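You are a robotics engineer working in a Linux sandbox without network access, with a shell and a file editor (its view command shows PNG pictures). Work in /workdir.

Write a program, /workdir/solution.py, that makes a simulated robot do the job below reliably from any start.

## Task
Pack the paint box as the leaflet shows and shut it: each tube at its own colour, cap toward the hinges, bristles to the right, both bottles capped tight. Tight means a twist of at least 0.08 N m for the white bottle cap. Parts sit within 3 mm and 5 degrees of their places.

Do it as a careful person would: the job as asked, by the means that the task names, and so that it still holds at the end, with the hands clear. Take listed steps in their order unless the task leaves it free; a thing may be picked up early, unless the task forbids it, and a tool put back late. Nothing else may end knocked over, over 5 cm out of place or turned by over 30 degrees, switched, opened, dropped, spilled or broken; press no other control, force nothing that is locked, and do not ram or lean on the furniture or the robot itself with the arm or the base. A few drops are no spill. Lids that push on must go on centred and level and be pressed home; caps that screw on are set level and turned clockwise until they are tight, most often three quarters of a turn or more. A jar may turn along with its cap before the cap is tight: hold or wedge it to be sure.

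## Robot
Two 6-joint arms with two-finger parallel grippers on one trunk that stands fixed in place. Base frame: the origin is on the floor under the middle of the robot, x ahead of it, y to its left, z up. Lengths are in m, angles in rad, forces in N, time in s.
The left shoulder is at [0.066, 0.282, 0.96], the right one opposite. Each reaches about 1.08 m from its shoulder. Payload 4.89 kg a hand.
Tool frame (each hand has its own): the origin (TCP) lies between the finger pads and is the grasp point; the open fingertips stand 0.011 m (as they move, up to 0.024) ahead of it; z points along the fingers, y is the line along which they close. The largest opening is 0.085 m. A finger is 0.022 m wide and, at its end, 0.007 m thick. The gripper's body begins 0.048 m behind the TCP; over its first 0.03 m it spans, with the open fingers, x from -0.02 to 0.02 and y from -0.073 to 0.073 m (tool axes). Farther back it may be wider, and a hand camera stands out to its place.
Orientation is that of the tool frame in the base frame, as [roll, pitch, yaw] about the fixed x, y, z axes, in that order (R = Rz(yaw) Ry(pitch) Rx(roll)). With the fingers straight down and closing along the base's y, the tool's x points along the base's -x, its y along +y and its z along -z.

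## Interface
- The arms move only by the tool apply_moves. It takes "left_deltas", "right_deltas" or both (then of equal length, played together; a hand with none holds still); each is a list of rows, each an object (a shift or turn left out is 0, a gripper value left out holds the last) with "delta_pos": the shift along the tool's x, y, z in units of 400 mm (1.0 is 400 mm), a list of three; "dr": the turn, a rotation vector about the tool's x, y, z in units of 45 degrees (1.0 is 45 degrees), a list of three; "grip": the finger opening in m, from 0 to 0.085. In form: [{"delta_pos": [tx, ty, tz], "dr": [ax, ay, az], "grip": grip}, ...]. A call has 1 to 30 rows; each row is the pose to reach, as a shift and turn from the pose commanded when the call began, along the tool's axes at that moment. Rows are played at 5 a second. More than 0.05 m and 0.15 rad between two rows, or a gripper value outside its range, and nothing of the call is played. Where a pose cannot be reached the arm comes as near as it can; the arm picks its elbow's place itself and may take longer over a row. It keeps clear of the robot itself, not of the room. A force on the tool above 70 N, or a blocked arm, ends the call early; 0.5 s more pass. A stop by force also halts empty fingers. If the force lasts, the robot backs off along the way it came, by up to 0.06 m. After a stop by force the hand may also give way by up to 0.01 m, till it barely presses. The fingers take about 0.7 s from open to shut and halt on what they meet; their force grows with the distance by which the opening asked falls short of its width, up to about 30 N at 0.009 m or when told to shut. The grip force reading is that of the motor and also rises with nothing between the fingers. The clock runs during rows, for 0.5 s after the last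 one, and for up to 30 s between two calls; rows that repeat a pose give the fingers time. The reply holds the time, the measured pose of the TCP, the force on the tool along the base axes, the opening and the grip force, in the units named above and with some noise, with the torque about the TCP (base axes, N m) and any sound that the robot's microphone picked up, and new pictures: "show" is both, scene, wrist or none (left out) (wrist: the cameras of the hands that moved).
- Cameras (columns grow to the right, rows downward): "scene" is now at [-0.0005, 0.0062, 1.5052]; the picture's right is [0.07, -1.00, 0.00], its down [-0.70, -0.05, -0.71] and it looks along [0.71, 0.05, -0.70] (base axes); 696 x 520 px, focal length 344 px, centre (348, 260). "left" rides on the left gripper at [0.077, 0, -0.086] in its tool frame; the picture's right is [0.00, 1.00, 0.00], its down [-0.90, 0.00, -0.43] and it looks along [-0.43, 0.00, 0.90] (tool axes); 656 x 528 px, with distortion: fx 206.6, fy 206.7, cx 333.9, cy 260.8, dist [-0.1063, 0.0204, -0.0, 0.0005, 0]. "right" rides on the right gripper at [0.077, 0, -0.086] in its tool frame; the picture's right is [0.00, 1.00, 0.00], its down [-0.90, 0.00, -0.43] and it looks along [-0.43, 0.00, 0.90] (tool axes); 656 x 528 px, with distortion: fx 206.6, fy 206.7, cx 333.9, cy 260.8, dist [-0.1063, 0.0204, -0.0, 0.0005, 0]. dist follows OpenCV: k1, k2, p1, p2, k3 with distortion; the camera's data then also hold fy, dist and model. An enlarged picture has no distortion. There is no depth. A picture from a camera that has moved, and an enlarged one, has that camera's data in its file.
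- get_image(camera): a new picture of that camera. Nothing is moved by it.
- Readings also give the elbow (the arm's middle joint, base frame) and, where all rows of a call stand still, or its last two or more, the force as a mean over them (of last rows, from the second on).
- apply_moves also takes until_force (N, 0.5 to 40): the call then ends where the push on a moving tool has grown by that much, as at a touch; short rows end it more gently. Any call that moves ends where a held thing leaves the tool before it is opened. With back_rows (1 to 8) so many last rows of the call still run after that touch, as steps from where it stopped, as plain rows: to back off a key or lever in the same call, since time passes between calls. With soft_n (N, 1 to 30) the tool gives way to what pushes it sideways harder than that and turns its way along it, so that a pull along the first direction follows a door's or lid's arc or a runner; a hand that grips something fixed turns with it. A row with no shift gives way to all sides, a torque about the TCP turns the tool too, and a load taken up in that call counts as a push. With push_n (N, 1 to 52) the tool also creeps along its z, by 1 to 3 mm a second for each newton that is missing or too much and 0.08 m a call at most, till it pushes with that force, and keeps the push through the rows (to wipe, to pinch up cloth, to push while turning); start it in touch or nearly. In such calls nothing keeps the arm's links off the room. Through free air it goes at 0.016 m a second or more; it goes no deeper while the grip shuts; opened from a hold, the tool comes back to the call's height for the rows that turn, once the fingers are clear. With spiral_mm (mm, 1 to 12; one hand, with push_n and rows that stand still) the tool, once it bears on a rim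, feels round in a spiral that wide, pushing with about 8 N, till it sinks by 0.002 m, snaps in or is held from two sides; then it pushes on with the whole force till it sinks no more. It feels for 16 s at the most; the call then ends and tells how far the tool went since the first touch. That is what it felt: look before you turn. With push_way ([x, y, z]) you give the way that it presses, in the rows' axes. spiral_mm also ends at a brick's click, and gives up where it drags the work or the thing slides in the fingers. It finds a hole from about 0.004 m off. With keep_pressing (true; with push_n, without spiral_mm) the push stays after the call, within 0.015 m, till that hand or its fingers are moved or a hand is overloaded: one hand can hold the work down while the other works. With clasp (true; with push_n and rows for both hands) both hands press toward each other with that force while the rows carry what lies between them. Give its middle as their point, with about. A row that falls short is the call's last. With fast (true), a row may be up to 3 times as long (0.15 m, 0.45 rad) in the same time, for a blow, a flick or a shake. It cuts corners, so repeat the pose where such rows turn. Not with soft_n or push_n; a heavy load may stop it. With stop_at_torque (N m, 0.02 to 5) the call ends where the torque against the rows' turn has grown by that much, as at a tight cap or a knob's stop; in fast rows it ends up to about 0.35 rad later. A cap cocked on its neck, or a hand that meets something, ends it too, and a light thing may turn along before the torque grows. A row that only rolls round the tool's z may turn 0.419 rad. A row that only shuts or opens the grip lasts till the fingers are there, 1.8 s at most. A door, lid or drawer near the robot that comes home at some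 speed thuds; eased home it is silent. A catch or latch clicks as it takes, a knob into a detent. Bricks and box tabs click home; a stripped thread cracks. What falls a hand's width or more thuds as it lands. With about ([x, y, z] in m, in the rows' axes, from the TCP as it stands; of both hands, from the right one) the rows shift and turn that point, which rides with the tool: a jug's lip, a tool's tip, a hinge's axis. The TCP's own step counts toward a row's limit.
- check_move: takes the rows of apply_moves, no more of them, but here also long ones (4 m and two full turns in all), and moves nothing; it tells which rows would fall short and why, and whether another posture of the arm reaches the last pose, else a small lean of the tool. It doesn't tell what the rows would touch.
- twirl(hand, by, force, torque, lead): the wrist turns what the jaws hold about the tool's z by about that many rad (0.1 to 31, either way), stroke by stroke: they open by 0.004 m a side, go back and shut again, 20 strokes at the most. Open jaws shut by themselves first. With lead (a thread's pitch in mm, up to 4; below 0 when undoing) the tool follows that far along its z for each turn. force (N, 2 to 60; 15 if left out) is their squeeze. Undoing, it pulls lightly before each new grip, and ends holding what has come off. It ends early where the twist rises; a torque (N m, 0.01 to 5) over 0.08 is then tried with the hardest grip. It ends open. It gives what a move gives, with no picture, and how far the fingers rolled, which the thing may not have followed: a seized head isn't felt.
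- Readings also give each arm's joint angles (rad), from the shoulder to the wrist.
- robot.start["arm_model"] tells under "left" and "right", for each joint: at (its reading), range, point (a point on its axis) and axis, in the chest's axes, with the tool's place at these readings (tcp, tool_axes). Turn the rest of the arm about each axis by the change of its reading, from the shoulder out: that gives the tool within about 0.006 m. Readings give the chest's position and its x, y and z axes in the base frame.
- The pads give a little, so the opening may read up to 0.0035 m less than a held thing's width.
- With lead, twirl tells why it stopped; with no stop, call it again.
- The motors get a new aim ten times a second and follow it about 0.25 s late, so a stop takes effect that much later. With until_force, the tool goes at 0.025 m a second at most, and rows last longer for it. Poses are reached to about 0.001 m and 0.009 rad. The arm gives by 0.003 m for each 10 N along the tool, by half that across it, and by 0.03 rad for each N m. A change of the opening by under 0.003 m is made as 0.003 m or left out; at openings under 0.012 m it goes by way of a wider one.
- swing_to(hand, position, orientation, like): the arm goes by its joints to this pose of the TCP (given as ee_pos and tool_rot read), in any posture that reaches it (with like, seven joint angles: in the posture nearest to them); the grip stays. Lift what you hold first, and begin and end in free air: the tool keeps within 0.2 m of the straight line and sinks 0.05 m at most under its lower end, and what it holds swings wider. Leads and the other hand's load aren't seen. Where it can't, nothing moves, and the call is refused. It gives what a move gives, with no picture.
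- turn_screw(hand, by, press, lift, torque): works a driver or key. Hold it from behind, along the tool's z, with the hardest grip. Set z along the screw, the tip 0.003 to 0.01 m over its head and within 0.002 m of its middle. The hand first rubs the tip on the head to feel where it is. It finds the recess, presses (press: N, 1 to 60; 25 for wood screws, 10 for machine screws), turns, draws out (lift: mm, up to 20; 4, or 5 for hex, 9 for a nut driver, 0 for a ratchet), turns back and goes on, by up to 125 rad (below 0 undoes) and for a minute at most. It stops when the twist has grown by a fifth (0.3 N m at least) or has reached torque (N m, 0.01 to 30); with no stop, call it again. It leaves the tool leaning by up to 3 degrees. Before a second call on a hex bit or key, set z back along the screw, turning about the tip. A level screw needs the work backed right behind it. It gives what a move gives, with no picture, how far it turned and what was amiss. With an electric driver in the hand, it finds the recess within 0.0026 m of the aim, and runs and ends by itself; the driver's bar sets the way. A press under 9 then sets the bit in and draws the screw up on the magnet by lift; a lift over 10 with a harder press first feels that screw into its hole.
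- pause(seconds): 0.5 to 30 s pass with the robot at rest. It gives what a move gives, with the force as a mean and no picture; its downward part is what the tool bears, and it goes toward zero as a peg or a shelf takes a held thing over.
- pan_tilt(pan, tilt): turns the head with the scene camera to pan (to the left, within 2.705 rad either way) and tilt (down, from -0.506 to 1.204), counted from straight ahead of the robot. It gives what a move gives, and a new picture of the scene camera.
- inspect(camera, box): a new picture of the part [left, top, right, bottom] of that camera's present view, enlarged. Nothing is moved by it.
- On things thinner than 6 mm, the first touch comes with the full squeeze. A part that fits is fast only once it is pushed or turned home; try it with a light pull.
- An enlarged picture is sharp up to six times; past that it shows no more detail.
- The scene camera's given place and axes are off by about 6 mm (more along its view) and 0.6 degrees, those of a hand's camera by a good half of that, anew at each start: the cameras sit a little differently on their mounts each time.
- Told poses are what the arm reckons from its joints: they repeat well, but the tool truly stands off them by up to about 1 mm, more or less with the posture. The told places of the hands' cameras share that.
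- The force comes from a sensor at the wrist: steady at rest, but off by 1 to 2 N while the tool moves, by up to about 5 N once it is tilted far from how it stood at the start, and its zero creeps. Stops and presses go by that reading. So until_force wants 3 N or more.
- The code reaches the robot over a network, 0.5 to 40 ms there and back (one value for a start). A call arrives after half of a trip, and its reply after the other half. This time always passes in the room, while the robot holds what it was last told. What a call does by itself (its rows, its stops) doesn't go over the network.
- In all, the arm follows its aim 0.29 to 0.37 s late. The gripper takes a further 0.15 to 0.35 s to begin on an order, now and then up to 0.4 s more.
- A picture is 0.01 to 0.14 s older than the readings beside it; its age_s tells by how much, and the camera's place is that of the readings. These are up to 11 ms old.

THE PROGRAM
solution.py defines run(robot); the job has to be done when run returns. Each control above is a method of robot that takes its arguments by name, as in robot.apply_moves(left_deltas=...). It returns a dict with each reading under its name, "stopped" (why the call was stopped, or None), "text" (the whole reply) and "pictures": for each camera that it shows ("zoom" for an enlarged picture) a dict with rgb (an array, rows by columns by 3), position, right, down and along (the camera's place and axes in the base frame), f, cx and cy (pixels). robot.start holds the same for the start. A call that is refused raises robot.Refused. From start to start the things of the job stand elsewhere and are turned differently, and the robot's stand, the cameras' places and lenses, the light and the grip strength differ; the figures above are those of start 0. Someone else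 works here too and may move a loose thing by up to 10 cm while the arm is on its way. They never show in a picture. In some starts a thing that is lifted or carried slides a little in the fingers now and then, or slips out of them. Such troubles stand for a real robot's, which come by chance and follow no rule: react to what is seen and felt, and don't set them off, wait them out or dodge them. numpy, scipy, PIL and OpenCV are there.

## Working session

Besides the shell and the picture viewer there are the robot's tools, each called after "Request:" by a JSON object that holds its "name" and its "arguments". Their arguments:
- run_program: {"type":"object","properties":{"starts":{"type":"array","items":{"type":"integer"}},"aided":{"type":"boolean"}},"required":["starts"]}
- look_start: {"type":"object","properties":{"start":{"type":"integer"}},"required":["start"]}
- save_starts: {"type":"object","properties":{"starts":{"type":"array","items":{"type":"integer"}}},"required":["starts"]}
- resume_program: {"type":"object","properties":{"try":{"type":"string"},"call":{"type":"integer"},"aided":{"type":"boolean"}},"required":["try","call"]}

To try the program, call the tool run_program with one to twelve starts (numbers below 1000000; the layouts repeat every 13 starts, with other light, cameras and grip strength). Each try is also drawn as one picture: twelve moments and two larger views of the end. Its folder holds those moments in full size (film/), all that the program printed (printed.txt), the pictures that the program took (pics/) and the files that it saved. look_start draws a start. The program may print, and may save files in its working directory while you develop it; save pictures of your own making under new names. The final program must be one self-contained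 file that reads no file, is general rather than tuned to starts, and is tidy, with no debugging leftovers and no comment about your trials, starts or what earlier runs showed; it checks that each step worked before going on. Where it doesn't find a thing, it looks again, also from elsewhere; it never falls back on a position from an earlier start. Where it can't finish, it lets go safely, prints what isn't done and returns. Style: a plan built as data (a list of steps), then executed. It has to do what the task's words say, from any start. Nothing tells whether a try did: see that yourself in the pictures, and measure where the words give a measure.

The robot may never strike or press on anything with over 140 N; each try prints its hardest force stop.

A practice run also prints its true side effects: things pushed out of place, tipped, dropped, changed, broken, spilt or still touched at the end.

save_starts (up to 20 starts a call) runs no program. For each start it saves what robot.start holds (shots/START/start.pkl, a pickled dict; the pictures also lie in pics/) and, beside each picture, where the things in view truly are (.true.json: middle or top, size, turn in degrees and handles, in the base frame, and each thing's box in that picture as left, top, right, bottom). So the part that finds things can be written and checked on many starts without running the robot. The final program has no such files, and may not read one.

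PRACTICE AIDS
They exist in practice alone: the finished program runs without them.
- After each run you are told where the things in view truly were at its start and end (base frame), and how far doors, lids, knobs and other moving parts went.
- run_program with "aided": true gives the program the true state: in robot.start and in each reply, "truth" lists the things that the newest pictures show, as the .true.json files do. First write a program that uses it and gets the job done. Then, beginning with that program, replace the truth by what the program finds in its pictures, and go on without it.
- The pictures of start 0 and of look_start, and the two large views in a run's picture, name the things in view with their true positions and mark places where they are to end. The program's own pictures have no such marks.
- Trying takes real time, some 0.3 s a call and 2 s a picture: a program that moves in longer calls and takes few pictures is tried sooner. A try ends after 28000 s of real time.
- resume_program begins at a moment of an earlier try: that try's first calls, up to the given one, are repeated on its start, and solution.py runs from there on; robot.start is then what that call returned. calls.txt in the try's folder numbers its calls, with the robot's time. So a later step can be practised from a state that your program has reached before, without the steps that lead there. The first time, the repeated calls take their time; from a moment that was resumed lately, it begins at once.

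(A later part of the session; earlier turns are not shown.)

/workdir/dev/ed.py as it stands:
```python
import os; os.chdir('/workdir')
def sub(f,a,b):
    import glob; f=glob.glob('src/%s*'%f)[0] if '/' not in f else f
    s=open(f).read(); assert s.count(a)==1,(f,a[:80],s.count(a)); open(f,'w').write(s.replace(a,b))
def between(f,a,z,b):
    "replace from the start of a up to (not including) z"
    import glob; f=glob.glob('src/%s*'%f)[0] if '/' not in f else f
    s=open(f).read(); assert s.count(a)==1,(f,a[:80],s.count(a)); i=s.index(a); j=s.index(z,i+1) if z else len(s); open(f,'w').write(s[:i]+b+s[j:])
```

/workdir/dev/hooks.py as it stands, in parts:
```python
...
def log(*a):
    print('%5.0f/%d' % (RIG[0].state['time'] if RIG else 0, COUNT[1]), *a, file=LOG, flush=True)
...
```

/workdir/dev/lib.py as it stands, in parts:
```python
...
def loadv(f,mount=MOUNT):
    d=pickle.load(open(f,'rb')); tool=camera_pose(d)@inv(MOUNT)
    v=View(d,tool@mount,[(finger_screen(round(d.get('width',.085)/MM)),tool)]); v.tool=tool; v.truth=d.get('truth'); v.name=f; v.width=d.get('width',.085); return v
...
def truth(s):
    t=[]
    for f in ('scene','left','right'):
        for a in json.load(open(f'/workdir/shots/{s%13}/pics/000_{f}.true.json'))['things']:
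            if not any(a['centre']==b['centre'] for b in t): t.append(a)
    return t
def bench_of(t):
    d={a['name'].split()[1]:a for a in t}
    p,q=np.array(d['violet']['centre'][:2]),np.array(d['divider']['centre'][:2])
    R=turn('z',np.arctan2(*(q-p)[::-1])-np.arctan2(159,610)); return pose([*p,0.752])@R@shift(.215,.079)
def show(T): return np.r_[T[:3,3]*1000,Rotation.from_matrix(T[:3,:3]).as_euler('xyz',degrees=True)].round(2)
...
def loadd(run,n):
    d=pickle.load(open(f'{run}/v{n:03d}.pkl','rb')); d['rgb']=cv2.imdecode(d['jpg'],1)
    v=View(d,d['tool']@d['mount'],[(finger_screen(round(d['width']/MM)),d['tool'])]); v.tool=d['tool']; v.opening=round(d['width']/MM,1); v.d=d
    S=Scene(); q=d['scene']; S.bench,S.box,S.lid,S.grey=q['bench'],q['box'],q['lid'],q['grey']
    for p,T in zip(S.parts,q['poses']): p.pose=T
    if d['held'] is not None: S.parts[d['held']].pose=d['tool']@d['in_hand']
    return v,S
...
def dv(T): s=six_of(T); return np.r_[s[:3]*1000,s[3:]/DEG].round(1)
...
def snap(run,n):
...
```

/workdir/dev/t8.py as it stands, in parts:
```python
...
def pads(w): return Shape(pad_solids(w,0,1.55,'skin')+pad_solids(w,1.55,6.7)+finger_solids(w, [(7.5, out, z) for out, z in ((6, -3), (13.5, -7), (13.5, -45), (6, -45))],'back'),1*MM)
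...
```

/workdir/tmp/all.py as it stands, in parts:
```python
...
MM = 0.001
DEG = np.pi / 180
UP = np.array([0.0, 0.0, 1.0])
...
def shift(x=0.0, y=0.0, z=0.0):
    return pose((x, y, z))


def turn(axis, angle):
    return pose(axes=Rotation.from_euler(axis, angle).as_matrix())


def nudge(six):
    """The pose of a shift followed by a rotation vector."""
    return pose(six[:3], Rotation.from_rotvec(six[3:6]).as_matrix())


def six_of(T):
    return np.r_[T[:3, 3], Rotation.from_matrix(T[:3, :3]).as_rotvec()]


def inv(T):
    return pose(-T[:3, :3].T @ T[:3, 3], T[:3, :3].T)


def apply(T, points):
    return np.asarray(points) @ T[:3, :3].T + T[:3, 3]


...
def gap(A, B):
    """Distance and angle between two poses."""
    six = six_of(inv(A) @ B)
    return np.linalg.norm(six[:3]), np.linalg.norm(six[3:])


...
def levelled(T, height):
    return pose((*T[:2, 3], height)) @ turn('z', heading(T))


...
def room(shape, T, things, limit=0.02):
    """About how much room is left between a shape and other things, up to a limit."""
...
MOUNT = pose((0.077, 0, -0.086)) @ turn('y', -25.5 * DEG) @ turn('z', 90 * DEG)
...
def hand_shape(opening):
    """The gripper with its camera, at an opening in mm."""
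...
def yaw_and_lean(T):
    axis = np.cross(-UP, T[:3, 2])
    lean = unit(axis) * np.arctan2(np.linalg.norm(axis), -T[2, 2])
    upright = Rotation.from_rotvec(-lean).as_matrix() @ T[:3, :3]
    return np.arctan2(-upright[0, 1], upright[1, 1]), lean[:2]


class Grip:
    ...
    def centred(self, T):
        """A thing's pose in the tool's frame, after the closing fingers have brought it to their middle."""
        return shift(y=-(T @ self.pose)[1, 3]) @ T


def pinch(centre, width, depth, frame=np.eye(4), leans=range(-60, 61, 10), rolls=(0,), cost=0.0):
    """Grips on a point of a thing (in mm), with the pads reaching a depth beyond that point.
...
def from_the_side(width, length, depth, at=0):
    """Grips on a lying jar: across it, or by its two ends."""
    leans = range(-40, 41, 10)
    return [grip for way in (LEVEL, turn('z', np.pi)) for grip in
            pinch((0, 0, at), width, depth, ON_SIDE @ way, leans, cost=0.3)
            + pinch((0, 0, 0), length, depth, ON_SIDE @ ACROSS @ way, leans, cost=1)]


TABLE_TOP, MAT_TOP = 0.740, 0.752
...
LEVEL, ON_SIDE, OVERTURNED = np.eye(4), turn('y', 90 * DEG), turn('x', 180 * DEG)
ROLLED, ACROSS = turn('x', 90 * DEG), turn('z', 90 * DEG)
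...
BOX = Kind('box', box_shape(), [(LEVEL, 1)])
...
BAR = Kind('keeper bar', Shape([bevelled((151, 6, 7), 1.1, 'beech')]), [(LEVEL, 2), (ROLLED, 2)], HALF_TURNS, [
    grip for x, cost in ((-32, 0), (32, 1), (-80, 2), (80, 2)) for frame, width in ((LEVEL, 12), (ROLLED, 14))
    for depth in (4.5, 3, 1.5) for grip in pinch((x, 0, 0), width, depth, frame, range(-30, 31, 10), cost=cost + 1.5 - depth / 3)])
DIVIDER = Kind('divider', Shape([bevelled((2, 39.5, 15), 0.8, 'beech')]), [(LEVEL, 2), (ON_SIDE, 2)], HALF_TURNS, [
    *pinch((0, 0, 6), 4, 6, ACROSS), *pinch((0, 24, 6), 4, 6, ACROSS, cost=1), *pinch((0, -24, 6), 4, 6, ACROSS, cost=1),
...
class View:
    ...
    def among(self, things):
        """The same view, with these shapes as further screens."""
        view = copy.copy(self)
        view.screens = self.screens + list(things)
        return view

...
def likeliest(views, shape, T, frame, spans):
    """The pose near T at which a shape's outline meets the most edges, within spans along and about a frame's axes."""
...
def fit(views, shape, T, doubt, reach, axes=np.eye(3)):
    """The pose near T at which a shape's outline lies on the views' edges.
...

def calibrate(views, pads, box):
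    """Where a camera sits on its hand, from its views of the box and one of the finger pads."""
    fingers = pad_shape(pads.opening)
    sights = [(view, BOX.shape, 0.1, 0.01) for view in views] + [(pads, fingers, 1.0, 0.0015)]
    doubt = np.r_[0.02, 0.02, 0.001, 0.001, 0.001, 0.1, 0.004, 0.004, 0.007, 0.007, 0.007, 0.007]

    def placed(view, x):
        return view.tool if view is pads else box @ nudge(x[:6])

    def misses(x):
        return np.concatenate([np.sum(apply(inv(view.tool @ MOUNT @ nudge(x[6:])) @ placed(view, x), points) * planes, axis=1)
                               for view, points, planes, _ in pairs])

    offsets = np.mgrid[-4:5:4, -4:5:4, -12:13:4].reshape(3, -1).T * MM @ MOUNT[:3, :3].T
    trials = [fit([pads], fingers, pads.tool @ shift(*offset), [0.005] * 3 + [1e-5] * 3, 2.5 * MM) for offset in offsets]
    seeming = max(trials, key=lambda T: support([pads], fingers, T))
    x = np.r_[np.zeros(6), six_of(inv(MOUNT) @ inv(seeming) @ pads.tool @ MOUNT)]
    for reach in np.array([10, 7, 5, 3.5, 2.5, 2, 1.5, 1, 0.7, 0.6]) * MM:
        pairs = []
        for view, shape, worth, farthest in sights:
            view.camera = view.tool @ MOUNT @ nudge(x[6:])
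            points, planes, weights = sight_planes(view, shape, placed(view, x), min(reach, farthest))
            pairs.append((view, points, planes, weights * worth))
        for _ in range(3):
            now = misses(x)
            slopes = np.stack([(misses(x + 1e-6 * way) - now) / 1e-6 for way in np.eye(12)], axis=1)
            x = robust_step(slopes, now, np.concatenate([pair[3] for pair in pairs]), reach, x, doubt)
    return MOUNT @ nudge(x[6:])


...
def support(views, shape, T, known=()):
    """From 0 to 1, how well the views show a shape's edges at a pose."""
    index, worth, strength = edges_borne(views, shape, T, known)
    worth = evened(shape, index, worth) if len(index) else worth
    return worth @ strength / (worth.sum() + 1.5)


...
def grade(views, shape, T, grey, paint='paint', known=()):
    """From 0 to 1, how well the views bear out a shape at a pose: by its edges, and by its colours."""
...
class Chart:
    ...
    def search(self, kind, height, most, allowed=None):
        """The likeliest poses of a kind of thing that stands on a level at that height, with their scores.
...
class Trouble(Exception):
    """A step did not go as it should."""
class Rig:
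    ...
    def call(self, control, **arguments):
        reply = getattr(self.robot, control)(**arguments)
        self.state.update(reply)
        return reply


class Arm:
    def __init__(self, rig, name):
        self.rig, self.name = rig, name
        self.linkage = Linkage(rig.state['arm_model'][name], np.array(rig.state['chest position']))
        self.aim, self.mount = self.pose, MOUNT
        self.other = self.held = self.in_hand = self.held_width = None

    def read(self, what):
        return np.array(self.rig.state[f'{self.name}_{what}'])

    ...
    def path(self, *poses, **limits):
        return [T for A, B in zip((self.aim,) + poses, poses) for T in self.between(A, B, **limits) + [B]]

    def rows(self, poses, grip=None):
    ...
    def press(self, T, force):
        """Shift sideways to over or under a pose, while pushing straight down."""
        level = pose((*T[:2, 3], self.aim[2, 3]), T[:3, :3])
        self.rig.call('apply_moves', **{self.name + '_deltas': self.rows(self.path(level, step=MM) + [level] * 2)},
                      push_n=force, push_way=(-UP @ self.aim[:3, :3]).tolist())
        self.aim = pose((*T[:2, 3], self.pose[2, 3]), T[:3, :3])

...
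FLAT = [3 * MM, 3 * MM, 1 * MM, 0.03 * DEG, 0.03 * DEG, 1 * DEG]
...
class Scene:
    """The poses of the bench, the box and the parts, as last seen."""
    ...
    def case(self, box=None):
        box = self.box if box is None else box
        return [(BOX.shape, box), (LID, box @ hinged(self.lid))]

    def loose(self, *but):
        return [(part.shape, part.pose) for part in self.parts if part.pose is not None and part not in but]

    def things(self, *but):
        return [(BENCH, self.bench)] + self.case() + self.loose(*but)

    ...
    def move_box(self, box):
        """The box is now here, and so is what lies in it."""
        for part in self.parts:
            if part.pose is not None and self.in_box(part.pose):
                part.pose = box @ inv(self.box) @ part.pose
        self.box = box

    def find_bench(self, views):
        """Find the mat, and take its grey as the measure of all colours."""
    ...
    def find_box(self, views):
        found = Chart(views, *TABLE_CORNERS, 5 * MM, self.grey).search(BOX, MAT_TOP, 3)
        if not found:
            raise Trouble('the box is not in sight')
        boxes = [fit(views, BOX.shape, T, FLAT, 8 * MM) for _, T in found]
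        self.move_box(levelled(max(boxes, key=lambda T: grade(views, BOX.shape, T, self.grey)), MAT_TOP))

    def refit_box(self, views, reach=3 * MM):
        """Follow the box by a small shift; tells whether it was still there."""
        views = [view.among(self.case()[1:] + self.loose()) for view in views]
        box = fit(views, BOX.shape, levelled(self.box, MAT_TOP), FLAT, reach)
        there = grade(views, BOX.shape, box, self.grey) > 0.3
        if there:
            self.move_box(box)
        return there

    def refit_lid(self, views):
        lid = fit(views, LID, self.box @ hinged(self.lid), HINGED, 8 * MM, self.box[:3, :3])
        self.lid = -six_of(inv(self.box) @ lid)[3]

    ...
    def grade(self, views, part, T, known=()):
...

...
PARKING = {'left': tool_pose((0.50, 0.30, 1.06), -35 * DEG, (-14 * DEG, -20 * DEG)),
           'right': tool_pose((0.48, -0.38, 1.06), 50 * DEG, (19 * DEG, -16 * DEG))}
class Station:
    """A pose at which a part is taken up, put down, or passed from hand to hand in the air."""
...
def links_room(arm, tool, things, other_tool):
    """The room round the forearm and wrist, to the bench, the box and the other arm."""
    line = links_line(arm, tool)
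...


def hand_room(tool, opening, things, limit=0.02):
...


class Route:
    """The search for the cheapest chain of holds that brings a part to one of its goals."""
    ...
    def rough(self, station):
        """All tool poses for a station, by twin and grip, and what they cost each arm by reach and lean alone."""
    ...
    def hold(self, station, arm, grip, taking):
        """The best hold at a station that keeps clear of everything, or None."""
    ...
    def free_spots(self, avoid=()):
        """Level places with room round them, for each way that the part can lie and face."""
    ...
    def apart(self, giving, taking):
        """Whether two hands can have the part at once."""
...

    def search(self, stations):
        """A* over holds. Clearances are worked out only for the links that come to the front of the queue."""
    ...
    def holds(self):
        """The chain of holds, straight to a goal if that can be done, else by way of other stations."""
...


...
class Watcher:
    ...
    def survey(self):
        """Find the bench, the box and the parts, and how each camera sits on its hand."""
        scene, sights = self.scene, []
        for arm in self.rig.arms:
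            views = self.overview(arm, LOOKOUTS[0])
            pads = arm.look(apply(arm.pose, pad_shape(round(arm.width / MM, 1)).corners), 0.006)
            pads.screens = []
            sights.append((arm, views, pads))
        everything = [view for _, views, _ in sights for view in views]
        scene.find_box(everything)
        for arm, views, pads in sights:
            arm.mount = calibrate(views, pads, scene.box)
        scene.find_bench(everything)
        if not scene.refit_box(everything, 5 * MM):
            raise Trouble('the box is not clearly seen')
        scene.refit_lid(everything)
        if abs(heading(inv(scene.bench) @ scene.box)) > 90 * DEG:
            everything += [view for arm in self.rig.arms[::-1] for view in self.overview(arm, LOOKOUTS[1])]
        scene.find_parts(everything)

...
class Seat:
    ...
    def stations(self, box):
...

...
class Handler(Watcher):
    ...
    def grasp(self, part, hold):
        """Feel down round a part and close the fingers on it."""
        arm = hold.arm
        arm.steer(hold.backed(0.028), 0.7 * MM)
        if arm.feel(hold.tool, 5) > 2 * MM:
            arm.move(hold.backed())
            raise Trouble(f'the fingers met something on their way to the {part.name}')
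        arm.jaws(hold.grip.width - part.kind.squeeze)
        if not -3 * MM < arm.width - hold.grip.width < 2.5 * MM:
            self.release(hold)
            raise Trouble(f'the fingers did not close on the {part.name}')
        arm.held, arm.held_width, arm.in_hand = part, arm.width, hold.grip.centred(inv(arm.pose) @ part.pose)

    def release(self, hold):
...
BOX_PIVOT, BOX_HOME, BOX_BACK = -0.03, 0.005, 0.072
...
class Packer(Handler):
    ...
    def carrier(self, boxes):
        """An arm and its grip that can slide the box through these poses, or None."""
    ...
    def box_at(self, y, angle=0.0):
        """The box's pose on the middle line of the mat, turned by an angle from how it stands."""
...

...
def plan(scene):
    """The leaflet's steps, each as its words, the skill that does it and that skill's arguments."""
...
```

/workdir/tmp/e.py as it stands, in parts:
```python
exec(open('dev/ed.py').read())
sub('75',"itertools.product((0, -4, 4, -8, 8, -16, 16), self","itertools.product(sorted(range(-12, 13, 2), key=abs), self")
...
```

View /workdir/tmp/a.png

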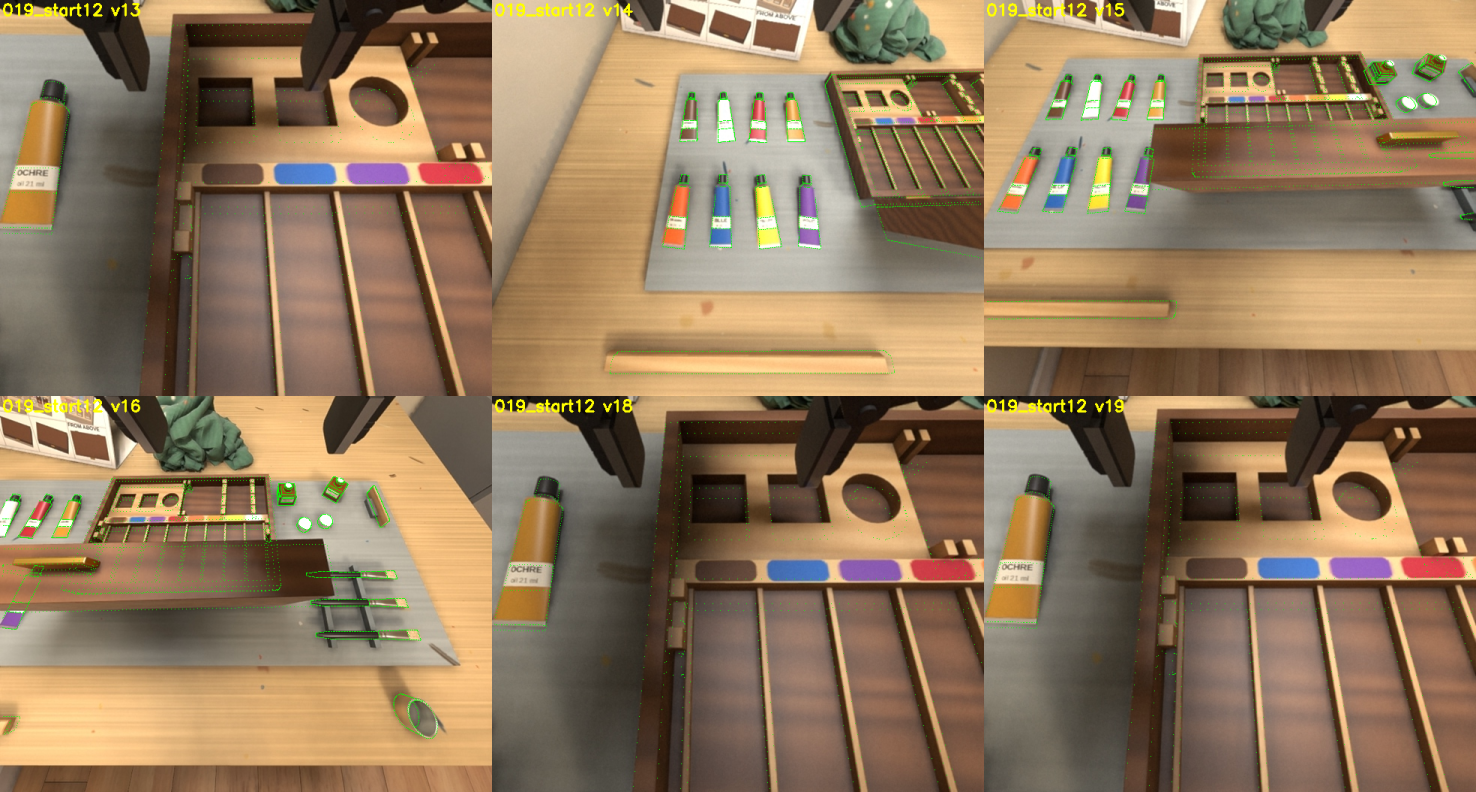

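```bash
cd /workdir; cat dev/t16.py; for r in runs/*; do n=$(ls $r/v0*.pkl 2>/dev/null | wc -l); echo -n "$(basename $r):$n "; done; python - <<'E'
exec(open('dev/lib.py').read())
for s in (8,11,12,1):
    t=truth(s); B=bench_of(t); print(s,show(B))
    for a in t:
        if any(w in a['name'] for w in ('bottle','bar','paint box','dipper')): print('   ',a['name'],a['centre'],a['yaw'],a['tilt'],(apply(inv(B),a['centre'])*1000).round())
E
```

```text
exec(open('dev/lib.py').read())
for s in map(int,sys.argv[1:]):
    t=truth(s); t0=time.time(); S=Scene()
    V=[loadv(f'runs/009_start{s}/{f}.pkl') for f in ('s0l','s1l','s2r','s3r')]; P=[loadv(f'runs/009_start{s}/{f}.pkl') for f in ('pl','pr')]
    S.find_bench(V); S.find_box(V)
    for vs,p in zip((V[:2],V[2:]),P):
        p.screens=[]; p.opening=round(p.width/MM,1); m=calibrate(vs,p,S.box)
    ok=S.refit_box(V,5*MM); S.find_bench(V); S.refit_lid(V); t1=time.time()-t0
    oc=S.borne_out; log=[]
    def bo(views,part,found,doubt):
        k=oc(views,part,found,doubt); n=sum(p.kind is part.kind for p in S.parts); log.append(part.kind.name[-6:]+' '+'/'.join('%.0f'%(100*m) for m,_ in k[n-1:n+1])); return k
    S.borne_out=bo; S.find_parts(V); bad=[]
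    for a in t[1:]:
        n=a['name'].split(); c=[p for p in S.parts if p.name.split()[-1]==n[-1] and p.pose is not None and (n[-1]!='tube' or p.paint==n[1])]
        d=min([np.linalg.norm(p.pose[:3,3]-a['centre']) for p in c]+[9])
        if d>.004: bad.append('%s %.0f'%(a['name'],d*1000))
    print(s,ok,'box',(S.box[:2,3]-t[0]['centre'][:2])*1000,'lid %.1f'%(S.lid/DEG),S.grey,'t %.0f %.0f'%(t1,time.time()-t0),*log,bad,flush=True)
002_start1:0 003_start1:0 004_start2:0 005_start2:0 006_start2:0 007_start2:0 008_start11:0 008_start2:0 009_start0:0 009_start1:0 009_start10:0 009_start11:0 009_start12:0 009_start3:0 009_start4:0 009_start5:0 009_start6:0 009_start7:0 009_start8:0 009_start9:0 010_start2:6 011_start2:18 012_start0:12 012_start4:59 012_start5:45 012_start6:19 013_start4:10 014_start4:31 015_start4:15 016_start4:22 017_start0:99 017_start4:99 017_start5:99 017_start6:99 018_start1:86 018_start11:10 018_start7:99 018_start8:10 019_start1:60 019_start12:38 019_start3:99 019_start8:99 8 [830.02 112.23 752.     0.     0.   -91.32]
    walnut paint box [0.848, 0.098, 0.771] 93.0 0 [14. 18. 19.]
    tube keeper bar [0.683, 0.116, 0.759] -91.0 0 [  -0. -147.    7.]
    box dipper [0.895, -0.23, 0.767] -27.0 0 [341.  73.  15.]
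    square medium bottle [1.03, -0.096, 0.756] -65.0 90 [204. 205.   4.]
    square medium bottle [0.908, -0.168, 0.777] 158.0 0 [278.  84.  25.]
11 [833.43  24.72 752.     0.     0.   -90.95]
    walnut paint box [0.871, 0.023, 0.771] 87.0 0 [ 1. 38. 19.]
    tube keeper bar [0.686, 0.027, 0.759] -91.0 0 [   0. -147.    7.]
    box dipper [0.937, -0.317, 0.767] -96.0 0 [340. 109.  15.]
    square medium bottle [0.91, -0.2, 0.777] -76.0 0 [223.  80.  25.]
    square medium bottle [0.934, -0.252, 0.777] -91.0 0 [275. 105.  25.]
12 [829.66  14.24 752.     0.     0.   -89.82]
    walnut paint box [0.868, -0.008, 0.771] 91.0 0 [22. 38. 19.]
    tube keeper bar [0.649, -0.002, 0.756] 74.0 11 [  16. -181.    4.]
    box dipper [0.621, -0.328, 0.755] 67.0 0 [ 342. -210.    3.]
    square medium bottle [0.935, -0.201, 0.777] -90.0 0 [216. 105.  25.]
    square medium bottle [0.948, -0.304, 0.777] 52.0 0 [319. 117.  25.]
1 [822.02  12.23 752.     0.     0.   -91.32]
    walnut paint box [0.822, 0.012, 0.771] -91.0 0 [ 0. -0. 19.]
    tube keeper bar [0.663, 0.101, 0.759] -93.0 0 [ -85. -161.    7.]
    box dipper [0.936, -0.472, 0.755] 53.0 0 [481. 125.   3.]
    square medium bottle [0.902, -0.219, 0.777] -121.0 0 [229.  85.  25.]
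    square medium bottle [0.91, -0.324, 0.777] -166.0 0 [334.  96.  25.]
```

```bash
cd /workdir; python - <<'E'
exec(open('dev/ed.py').read())
sub('30',"""    x = np.r_[np.zeros(6), six_of(inv(MOUNT) @ inv(seeming) @ pads.tool @ MOUNT)]
    for reach in np.array([10, 7, 5, 3.5, 2.5, 2, 1.5, 1, 0.7, 0.6]) * MM:
""","""    x = np.r_[np.zeros(6), six_of(inv(MOUNT) @ inv(seeming) @ pads.tool @ MOUNT)]
    for view in views:
        view.camera = view.tool @ MOUNT @ nudge(x[6:])
    box = likeliest(views, BOX.shape, box, box, BOX_SPANS)
    for reach in np.array([5, 4, 3, 2.5, 2, 1.5, 1, 0.7, 0.6]) * MM:
""")
sub('30',"""def calibrate(views, pads, box):""","""BOX_SPANS = [20 * MM, 20 * MM, 0, 0, 0, 2.5 * DEG]


def calibrate(views, pads, box):""")
E
cat > dev/t32.py <<'E'
exec(open('dev/lib.py').read())
def load_survey(r):
    if '009' in r:
        V=[loadv(f'{r}/{f}.pkl') for f in ('s0l','s1l','s2r','s3r')]; P=[loadv(f'{r}/{f}.pkl') for f in ('pl','pr')]
        for p in P: p.opening=round(p.width/MM,1)
    else:
        A=[loadd(r,n)[0] for n in range(1,7)]; V=[A[i] for i in (0,1,3,4)]; P=[A[2],A[5]]
    for p in P: p.screens=[]
    return V,P
if __name__=='__main__':
  for r in sys.argv[1:]:
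    s=int(r.split('start')[1]); t=truth(s); t0=time.time(); S=Scene(); V,P=load_survey(r)
    S.find_box(V); e0=(S.box[:2,3]-t[0]['centre'][:2])*1000; ms=[]
    for vs,p in zip((V[:2],V[2:]),P):
        m=calibrate([v.among(S.case()[1:]) for v in vs],p,S.box); ms.append(dv(inv(MOUNT)@m))
        for v in vs: v.camera=v.tool@m
    S.find_bench(V); ok=S.refit_box(V,5*MM); S.refit_lid(V)
    print(r[5:],ok,'box',e0,(S.box[:2,3]-t[0]['centre'][:2])*1000,'g %.2f'%grade([v.among(S.case()[1:]) for v in V],BOX.shape,S.box,S.grey),'lid %.1f'%(S.lid/DEG),*ms,'t %.0f'%(time.time()-t0),flush=True)
E
export OMP_NUM_THREADS=1 OPENBLAS_NUM_THREADS=1; (python dev/t32.py runs/009_start{0,1,3,4,5,6,7,8,9,10,11,12} > tmp/o1 2>&1 &  python dev/t32.py runs/017* runs/018* runs/019* runs/011* > tmp/o2 2>&1; wait); cat tmp/o1 tmp/o2
```

```text
009_start0 True box [-4.03  1.22] [-0.6  0.9] g 0.66 lid 94.9 [-0.5  0.4  5.   0.   0.2 -0.3] [-2.7  0.   4.1 -0.  -0.   0.1] t 9
009_start1 True box [0.8  1.47] [ 0.59 -0.07] g 0.69 lid 94.6 [-1.2 -0.  -1.9 -0.  -0.1  0.1] [ 0.5  3.8  2.   0.2 -0.1 -0. ] t 8
009_start3 True box [-2.52  1.22] [0.01 1.34] g 0.72 lid 94.7 [ 0.3 -3.7 -4.6  0.  -0.  -0.2] [ 1.6  1.6 -0.   0.1 -0.1  0.4] t 9
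009_start4 True box [0.88 1.74] [0.93 3.24] g 0.67 lid 94.4 [ 2.1  3.5 -2.5  0.2 -0.1  0.1] [ 2.7  1.6 -0.5  0.3  0.   0.4] t 8
009_start5 True box [ 1.78 -2.92] [-0.29 -0.73] g 0.66 lid 94.4 [ 1.  -3.1  4.2  0.1 -0.   0. ] [ 1.3 -2.7 -5.1 -0.1 -0.3  0.3] t 8
009_start6 True box [-3.64  0.37] [-0.61  0.5 ] g 0.70 lid 94.7 [ 1.8 -0.4 -0.8  0.1  0.1 -0.1] [-1.1  1.1 -0.8 -0.2 -0.2  0.1] t 9
009_start7 True box [-1.19 -1.34] [-0.18 -0.18] g 0.72 lid 95.1 [ 2.2  0.2 -0.8 -0.2 -0.1 -0.2] [ 0.9 -1.1 -2.9  0.3 -0.1  0.5] t 9
009_start8 True box [ 0.44 -3.26] [ 0.75 -0.99] g 0.73 lid 95.1 [ 1.5 -0.7  3.5  0.1  0.1 -0. ] [ 0.4  2.8  1.3 -0.2 -0.1 -0.1] t 9
009_start9 True box [ 1.61 -2.85] [ 0.13 -0.28] g 0.69 lid 95.2 [-2.1 -2.7  8.8  0.2  0.2  0. ] [ 1.8  0.3 -0.7  0.1  0.  -0.3] t 9
009_start10 True box [-4.01 -1.29] [-0.24 -0.23] g 0.68 lid 95.1 [-0.8 -0.2  7.4 -0.1  0.1 -0.1] [-0.5  3.3 -2.1 -0.1 -0.3  0.1] t 9
009_start11 True box [2.79 1.36] [-0.31  0.66] g 0.63 lid 94.7 [-1.  -0.2 -3.3 -0.1 -0.   0.3] [ 2.5 -1.9  2.3  0.3  0.2  0.1] t 8
009_start12 True box [-4.93 -2.19] [-2.02 -1.17] g 0.70 lid 94.7 [ 2.1  0.2 -4.7  0.   0.4 -0. ] [-1.3  1.6  9.6 -0.3 -0.1 -0.2] t 8
017_start0 True box [-3.96  1.11] [0.49 0.36] g 0.68 lid 94.8 [-0.3  0.2  5.1 -0.   0.2 -0.3] [-2.4  0.1  4.   0.  -0.1  0.2] t 9
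017_start4 True box [ 1.19 -0.38] [1.36 1.62] g 0.73 lid 94.7 [ 2.1  3.3 -2.5  0.1 -0.1  0.1] [ 2.4  1.3 -0.4  0.2  0.1  0.3] t 8
017_start5 True box [ 1.   -2.19] [-1.37  0.14] g 0.60 lid 94.4 [ 1.2 -3.2  4.3  0.  -0.2  0. ] [ 0.9 -2.6 -5.1 -0.  -0.1  0.2] t 9
017_start6 True box [-0.37 -0.22] [-0.54  0.04] g 0.67 lid 94.5 [ 2.2 -0.5 -0.7  0.1 -0.  -0. ] [-1.3  1.1 -0.8 -0.2 -0.1  0. ] t 9
018_start1 True box [-2.    1.74] [0.68 0.12] g 0.69 lid 94.7 [-1.1 -0.2 -1.8 -0.2 -0.2  0.1] [ 0.5  3.7  2.1  0.1 -0.1 -0. ] t 9
018_start11 True box [1.57 0.54] [-1.04  0.35] g 0.66 lid 94.7 [-1.3 -0.2 -3.3 -0.1  0.   0.3] [ 2.4 -2.1  2.4  0.3  0.2  0. ] t 9
018_start7 True box [-0.78 -0.08] [0.36 0.74] g 0.70 lid 94.6 [ 2.2  0.1 -0.8 -0.2 -0.2 -0.2] [ 1.2 -1.2 -2.9  0.3 -0.2  0.6] t 9
018_start8 True box [-0.   -3.09] [-0.11 -0.97] g 0.70 lid 94.9 [ 1.7 -0.5  3.5  0.2  0.   0. ] [ 0.4  2.9  1.2 -0.1 -0.  -0.1] t 9
019_start1 True box [-2.02  1.81] [0.89 0.24] g 0.69 lid 94.7 [-1.3 -0.2 -1.9 -0.2 -0.1  0.1] [ 0.5  3.7  2.1  0.1 -0.1 -0. ] t 9
019_start12 True box [-10.11   3.49] [-10.21  -0.29] g 0.40 lid 93.5 [ 2.3  0.1 -4.7 -0.   0.3  0.1] [-1.2  1.6  9.5 -0.3 -0.2 -0.2] t 9
019_start3 True box [ 1.33 -0.37] [ 0.02 -0.12] g 0.73 lid 94.9 [ 0.1 -3.9 -4.5 -0.1  0.  -0.2] [ 1.6  1.6 -0.   0.1 -0.1  0.4] t 9
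019_start8 True box [-0.17 -3.11] [-0.33 -0.94] g 0.72 lid 94.8 [ 1.7 -0.6  3.5  0.2  0.   0.1] [ 0.3  2.8  1.3 -0.2 -0.  -0.1] t 8
011_start2 True box [-0.84  0.63] [ 0.38 -0.12] g 0.65 lid 94.7 [ 0.  -0.1  1.7  0.  -0.1 -0.1] [ 1.9 -1.1  7.2  0.   0.1 -0.1] t 8
```

```bash
cd /workdir; cat > dev/t33.py <<'E'
exec(open('dev/lib.py').read())
import re
for r in sys.argv[1:]:
    out=[]
    for l in open(r+'/log.txt'):
        m=re.search(r'box v(\d+) (True|False)',l)
        if m and int(m[1])>6:
            v,S=loadd(r,int(m[1])); v.screens.append((hand_shape(round(v.d['other'][1]/MM)),v.d['other'][0])); vs=[v.among(S.case()[1:]+S.loose())]
            T=fit(vs,BOX.shape,levelled(S.box,MAT_TOP),FLAT,3*MM); out.append('%.0f'%(100*grade(vs,BOX.shape,T,S.grey)))
    print(r[5:],*out,flush=True)
E
export OMP_NUM_THREADS=1 OPENBLAS_NUM_THREADS=1; (python dev/t33.py runs/017_start{4,5} runs/019_start12 > tmp/o1 2>&1 &  python dev/t33.py runs/019_start{3,8} runs/018_start7 > tmp/o2 2>&1; wait); cat tmp/o1 tmp/o2
```

```text
017_start4 63 54 62 69 72 73 82 85 87 80 83 88 84 81 88 77 80 82 55 60 60 46 41 43 77 71 68 69 56 58 65 75 60 74 39 57 63 71 42 31 51 82 71 59 62 81 77 45 56 61 63 59 63 65 56 62 55 32 40 38
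017_start5 64 56 63 68 74 74 79 82 84 82 81 84 74 73 72 63 68 66 45 50 58 37 42 46 58 55 55 57 60 64 75 65 76 72 67 69 58 59 63 75 78 63 66 64 78 55 66 63 68 32 35 30 64 61 58 36 30 50
019_start12 32 38 33 33 33 34 34 35 34 33 35 34 35 33 34 32 34 33 33 32 35 33 34
019_start3 59 57 63 65 74 72 83 86 88 83 80 82 82 84 82 74 74 71 51 60 57 36 44 40 41 66 67 63 66 66 66 67 68 66 68 67 68 64 65 67 67 65 68 64
019_start8 66 38 67 65 67 6 13 64 9 27 60 54 60 68 71 72 83 78 86 81 85 84 88 78 74 76 70 67 75 44 47 46 41 35 45 75 64 69 70 65 69 55 55 62 61 74 58 70 39 51 59 54
018_start7 62 55 63 69 72 73 81 84 88 83 81 88 80 81 83 78 78 79 51 60 61 45 43 45 76 80 74 57 63 66 61 61 65 55 70 0 63 73 0 65 74
```

```bash
cd /workdir; sed -i 's/100\*grade(vs,BOX.shape,T,S.grey)/100*support(vs,BOX.shape,T)/' dev/t33.py; export OMP_NUM_THREADS=1 OPENBLAS_NUM_THREADS=1; (python dev/t33.py runs/017_start{4,5} runs/019_start12 > tmp/o1 2>&1 &  python dev/t33.py runs/019_start8 > tmp/o2 2>&1; wait); cat tmp/o1 tmp/o2; grep "box v" runs/017_start5/log.txt | tail -9 | cut -c1-80
```

```text
017_start4 66 61 64 70 78 75 84 87 87 85 87 88 84 86 88 84 86 87 71 78 74 68 61 58 77 71 69 69 56 58 65 75 70 74 68 71 73 79 58 53 57 82 71 76 75 84 77 72 80 75 80 68 68 71 66 70 67 57 65 63
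017_start5 67 59 64 73 80 77 85 87 88 87 87 88 85 86 87 81 85 84 70 82 82 57 64 63 63 57 61 57 60 64 79 74 76 73 76 69 78 70 82 75 78 72 78 80 78 70 76 76 77 52 47 46 70 68 69 70 71 76
019_start12 36 43 36 37 38 37 38 38 38 37 38 38 38 37 38 36 38 38 37 38 39 38 38
019_start8 66 41 67 66 67 9 23 64 9 27 65 60 62 71 79 75 87 85 89 86 87 86 88 87 84 88 85 84 87 69 79 77 63 56 60 76 74 69 70 70 69 55 55 62 81 77 71 75 57 66 69 65
  618/402   box v120 True [ 0.6  0.9 -0.3  0.  -0.  -0.4]
  621/405   box v122 True [-0.4 -0.6 -0.1 -0.   0.  -0.3]
  631/414   box v124 True [ 0.2  0.4 -0.2  0.  -0.   0.2]
  658/434   box v131 True [-0.1  0.6 -0.4 -0.  -0.   0.5]
  660/437   box v133 True [ 0.5  0.1  0.4  0.   0.  -0. ]
  670/446   box v135 True [-0.2 -0.4 -0.2 -0.   0.  -0. ]
  689/458   box v138 True [-0.7  0.6  0.3  0.   0.   0.2]
  691/461   box v140 True [-0.4  0.1 -0.1 -0.   0.   0.1]
  702/470   box v142 True [ 0.6 -0.1  0.   0.  -0.  -0.1]
```

```bash
cd /workdir; python - <<'E'
exec(open('dev/ed.py').read())
between('55','    def refit_box(','    def refit_lid(','''    def refit_box(self, views):
        """Follow the box by a small shift; tells whether it was still there."""
        def fitted(T):
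            T = fit(views, BOX.shape, T, FLAT, 3 * MM)
            return support(views, BOX.shape, T), T

        views, level = [view.among(self.case()[1:] + self.loose()) for view in views], levelled(self.box, MAT_TOP)
        mark, box = fitted(level)
        if mark < 0.55:
            mark, box = max((mark, box), fitted(likeliest(views, BOX.shape, level, level, BOX_SPANS)), key=lambda pair: pair[0])
        if mark > 0.4:
            self.move_box(box)
        return mark > 0.4

''')
sub('70','scene.refit_box(everything, 5 * MM)','scene.refit_box(everything)')
sub('50','''        reply = getattr(self.robot, control)(**arguments)
''','''        try:
            reply = getattr(self.robot, control)(**arguments)
        except self.robot.Refused as refusal:
            raise Trouble(f'{control} was refused: {refusal}') from refusal
''')
sub('50','''        self.rig.call('apply_moves', **{self.name + '_deltas': self.rows(self.path(level, step=MM) + [level] * 2)},
                      push_n=force, push_way=(-UP @ self.aim[:3, :3]).tolist())
''','''        rows = self.rows(self.path(level, step=max(MM, gap(self.aim, level)[0] / 24)) + [level] * 2)
        self.rig.call('apply_moves', **{self.name + '_deltas': rows}, push_n=force, push_way=(-UP @ self.aim[:3, :3]).tolist())
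''')
sub('50','''        self.other = self.held = self.in_hand = self.held_width = None
''','''        self.other = self.held = self.in_hand = self.held_width = None
        self.mishaps = 0
''')
sub('25','''    grip for x, cost in ((-32, 0), (32, 1), (-80, 2), (80, 2)) for frame, width in ((LEVEL, 12), (ROLLED, 14))
    for depth in (4.5, 3, 1.5) for grip in pinch((x, 0, 0), width, depth, frame, range(-30, 31, 10), cost=cost + 1.5 - depth / 3)])
''','''    *[grip for x, cost in ((-32, 0), (32, 1), (-80, 2), (80, 2)) for frame, width in ((LEVEL, 12), (ROLLED, 14)) for depth in (4.5, 3, 1.5)
      for grip in pinch((x, 0, 0), width, depth, frame, range(-30, 31, 10), cost=cost + 1.5 - depth / 3)],
    *[grip for frame in (LEVEL, ROLLED) for depth in (3, 1.5)
      for grip in pinch((-32, 0, 0), 14.5, depth, frame, (0,), (-35, -25, -15, 15, 25, 35), 12 - depth / 3)]])
''')
sub('72','''        arm.held, arm.held_width, arm.in_hand = part, arm.width, hold.grip.centred(inv(arm.pose) @ part.pose)
''','''        arm.held, arm.held_width, arm.mishaps = part, arm.width, 0
        arm.in_hand = hold.grip.centred(inv(arm.pose) @ part.pose)
        # The bar's narrow and broad sides look alike, but the fingers tell them apart.
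        if part.kind is BAR and (abs(arm.in_hand[1, 1]) > abs(arm.in_hand[1, 2])) != (arm.width < 13 * MM):
            arm.in_hand = arm.in_hand @ ROLLED
''')
E
cat > dev/t34.py <<'E'
exec(open('dev/lib.py').read())
def tell(h):
    y, l = yaw_and_lean(h.tool); return '%s%s(%.2f,%.2f) y%.0f l%.0f/%.0f o%.0f c%.1f' % (h.arm.name[0], '^' * h.station.airborne, *h.tool[:2, 3], y / DEG, *(l / DEG), (h.opening - h.grip.width) / MM, h.cost)
def route(pk,part,goals):
    t0=time.time(); r=Route(pk.scene,pk.rig.arms,part,goals).holds(); print(part.name,'%.0fs'%(time.time()-t0),' | '.join(tell(h) for h in r or [])); return r
if __name__=='__main__':
  for r in ('019_start8','018_start11','019_start12'):
    pk=snap(r,1); S=pk.scene; print(r,show(inv(S.bench)@S.box),show(inv(S.bench)@S.bar.pose))
    boxes=[pk.box_at(BOX_PIVOT,a) for a in np.linspace(0,np.pi,30)]; swept=[t for b in boxes for t in S.case(b)]
    print([(p.name,round(1000*room(p.shape,p.pose,swept,0.05))) for p in S.parts if room(p.shape,p.pose,swept,0.05)<.05])
    route(pk,S.bar,[Station(s.pose,s.cost,final=True) for s in Route(S,pk.rig.arms,S.bar).free_spots(swept)])
  pk=snap('019_start8',14); S=pk.scene; seat=plan(S)[14][3]; b=S.bottles[1]; print(show(inv(S.bench)@b.pose))
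  route(pk,b,seat.stations(S.box)); S.move_box(S.bench@shift(0,BOX_HOME,0)); route(pk,b,seat.stations(S.box))
  R=Route(S,pk.rig.arms,b,seat.stations(S.box)); st=Station(b.pose); tools,c=R.rough(st)
  for a,t,g in np.argwhere(np.isfinite(c))[:40]:
      T=tools[t,g]; y,l=yaw_and_lean(T); print(a,t,g,'c%.1f y%.0f'%(c[a,t,g],y/DEG),l/DEG,'links %.0f'%(1000*links_room(R.arms[a],T,R.things,PARKING['left'])),['%.1f'%(1000*hand_room(T,R.grips[g].width+.004,[th])) for th in R.things[:3]])
E
python dev/t34.py
```

```text
019_start8 [  13.94   22.66    0.2     0.02    0.04 -175.82] [  -0.44 -142.63    6.29   -2.67    0.14 -179.97]
[('ochre tube', 15), ('violet tube', 11), ('brush', 29), ('brush', 18), ('brush', 21), ('cap', 16), ('cap', 43), ('keeper bar', -4)]
keeper bar 1s 
018_start11 [  0.84  41.15   0.48   0.01   0.01 178.4 ] [  -0.33 -142.87    5.27   -1.65    0.25  179.98]
[('ochre tube', 14), ('violet tube', 11), ('bottle', 15), ('brush', 29), ('brush', 23), ('brush', 16), ('cap', 18), ('keeper bar', -4)]
keeper bar 1s 
019_start12 [  23.18   33.02    1.12    0.01    0.02 -178.88] [   9.94 -173.51    3.29   -8.32   -2.68  163.71]
[('ochre tube', 12), ('violet tube', 9), ('bottle', 21), ('brush', 29), ('brush', 19), ('brush', 20), ('cap', 25), ('keeper bar', -4)]
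keeper bar 0s l(0.64,-0.03) y74 l0/-9 o12 c0.3 | l(0.61,0.35) y-90 l0/-0 o6 c0.3
[202.48 208.92   4.48   2.27  87.51 120.92]
bottle 0s 
bottle 1s r(1.02,-0.10) y27 l15/-29 o12 c1.8 | r(0.60,-0.06) y-1 l-1/-30 o6 c0.9 | l(0.62,-0.06) y-1 l1/40 o12 c1.3 | l(0.77,-0.01) y-91 l-50/1 o6 c2.0
1 2 20 c1.7 y-153 [ 14.96 -28.84] links 30 ['9.5', '20.0', '1.6']
1 2 31 c1.5 y27 [ 19.53 -37.73] links 30 ['9.5', '18.0', '6.8']
1 2 32 c1.3 y27 [ 14.96 -28.84] links 30 ['9.5', '20.0', '1.6']
```

```bash
cd /workdir; cat > tmp/t.py <<'E'
__name__='x'; exec(open('dev/t34.py').read())
for r in ('018_start11','019_start8'):
  pk=snap(r,1); S=pk.scene; b=S.bar
  R=Route(S,pk.rig.arms,b); st=Station(b.pose); tools,c=R.rough(st)
  for a,t,g in np.argwhere(np.isfinite(c)):
      T=tools[t,g]; y,l=yaw_and_lean(T)
      if R.grips[g].cost>9 and l[1]<0 and a==0 and t<2: print(a,t,g,'c%.1f y%.0f'%(c[a,t,g],y/DEG),(l/DEG).round(),'links %.0f'%(1000*links_room(R.arms[a],T,R.things,PARKING['right'])),['%.1f'%(1000*hand_room(T,R.grips[g].width+.004,[th])) for th in R.things[:3]],R.hold(st,a,g,True) is not None)
E
python tmp/t.py
```

```text
0 0 171 c11.8 y89 [ -0. -17.] links 30 ['-1.7', '20.0', '1.3'] False
0 0 172 c12.4 y89 [ -1. -27.] links 30 ['-3.6', '20.0', '18.9'] False
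0 0 173 c13.0 y89 [ -1. -37.] links 30 ['-5.5', '20.0', '20.0'] False
0 0 177 c12.3 y89 [ -0. -17.] links 30 ['-1.5', '20.0', '1.4'] False
0 0 178 c12.9 y89 [ -1. -27.] links 30 ['-3.2', '20.0', '19.1'] False
0 0 179 c13.5 y89 [ -1. -37.] links 30 ['-5.1', '20.0', '20.0'] False
0 1 180 c14.2 y89 [ -1. -57.] links 30 ['-5.6', '20.0', '20.0'] False
0 1 186 c14.7 y89 [ -1. -57.] links 30 ['-5.9', '20.0', '20.0'] False
0 0 171 c11.9 y89 [ -1. -18.] links 29 ['-1.3', '20.0', '-2.9'] False
0 0 172 c12.4 y89 [ -1. -28.] links 30 ['-3.6', '20.0', '3.2'] False
0 0 173 c13.1 y89 [ -1. -38.] links 30 ['-5.6', '20.0', '13.2'] False
0 0 177 c12.4 y89 [ -1. -18.] links 30 ['-0.8', '20.0', '-2.8'] False
0 0 178 c12.9 y89 [ -1. -28.] links 30 ['-3.2', '20.0', '3.4'] False
0 0 179 c13.6 y89 [ -1. -38.] links 30 ['-5.2', '20.0', '13.3'] False
0 1 180 c14.2 y89 [ -1. -58.] links 30 ['-5.8', '20.0', '17.7'] False
0 1 186 c14.7 y89 [ -1. -58.] links 30 ['-5.9', '20.0', '17.7'] False
```

```bash
cd /workdir; python - <<'E'
exec(open('dev/ed.py').read())
sub('25','''    *[grip for frame in (LEVEL, ROLLED) for depth in (3, 1.5)
      for grip in pinch((-32, 0, 0), 14.5, depth, frame, (0,), (-35, -25, -15, 15, 25, 35), 12 - depth / 3)]])
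''','''    *[grip for frame, width in ((LEVEL, 12.5), (ROLLED, 14.5)) for depth in (3, 1.5)
      for grip in pinch((-32, 0, 0), width, depth, frame, (0,), (-14, -7, 7, 14), 12 - depth / 3)]])
''')
sub('25','leans = range(-40, 41, 10)\n','leans = range(-60, 61, 10)\n')
E
cat > tmp/t.py <<'E'
__name__='x'; exec(open('dev/t34.py').read())
for r in ('018_start11','019_start8'):
  pk=snap(r,1); S=pk.scene; b=S.bar; b.pose=S.bench@shift(0,-.147,.007)@turn('z',np.pi); box=S.box
  for y in (0.038,0.045,0.05,0.055,0.06,0.07):
    S.box=box; c=pk.carrier([pk.box_at(y)]); S.box=pk.box_at(y); print(r,y,c and (c[0].name,yaw_and_lean(S.box@c[1])[1]/DEG),end=' ')
    boxes=[pk.box_at(BOX_PIVOT,a) for a in np.linspace(0,np.pi,30)]; swept=[t for q in boxes for t in S.case(q)]
    route(pk,S.bar,[Station(s.pose,s.cost,final=True) for s in Route(S,pk.rig.arms,S.bar).free_spots(swept)])
E
python tmp/t.py
```

```text
018_start11 0.038 ('left', array([ 0., -0.])) keeper bar 1s 
018_start11 0.045 ('left', array([ 0., -0.])) keeper bar 0s l(0.68,-0.00) y89 l-0/-14 o12 c12.3 | l(0.60,-0.30) y89 l-0/-14 o6 c12.6
018_start11 0.05 ('left', array([-0.09, -2.  ])) keeper bar 0s l(0.68,-0.00) y89 l-0/-14 o12 c12.3 | l(0.60,-0.30) y89 l-0/-14 o6 c12.6
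018_start11 0.055 ('left', array([-0.09, -2.  ])) keeper bar 0s r(0.68,-0.00) y89 l-0/-7 o12 c11.5 | r(0.61,-0.30) y89 l-0/-7 o6 c11.6
018_start11 0.06 ('left', array([-0.17, -4.  ])) keeper bar 0s r(0.68,-0.00) y89 l-0/-7 o12 c11.5 | r(0.61,-0.30) y89 l-0/-7 o6 c11.6
018_start11 0.07 ('left', array([-0.26, -5.99])) keeper bar 0s r(0.68,-0.00) y89 l0/-0 o12 c0.3 | r(0.61,-0.30) y89 l0/-0 o6 c0.3
019_start8 0.038 ('left', array([ 0., -0.])) keeper bar 1s 
019_start8 0.045 ('left', array([ 0., -0.])) keeper bar 0s l(0.67,0.08) y89 l-0/-14 o12 c12.3 | l(0.61,0.38) y89 l-0/-14 o6 c12.6
019_start8 0.05 ('left', array([ 0., -0.])) keeper bar 0s l(0.68,0.08) y89 l-0/-7 o7 c12.7 | l(0.61,0.38) y89 l-0/-7 o6 c11.6
019_start8 0.055 ('left', array([ 0., -0.])) keeper bar 0s l(0.68,0.08) y89 l-0/-7 o12 c11.5 | l(0.61,0.38) y89 l-0/-7 o6 c11.6
019_start8 0.06 ('left', array([ 0., -0.])) keeper bar 1s l(0.68,0.03) y89 l30/-1 o12 c2.9 | l(0.62,0.33) y89 l30/-1 o6 c2.9
019_start8 0.07 ('left', array([ 0., -0.])) keeper bar 0s l(0.68,0.08) y89 l0/-0 o12 c0.3 | l(0.62,0.38) y89 l0/-0 o6 c0.3
```

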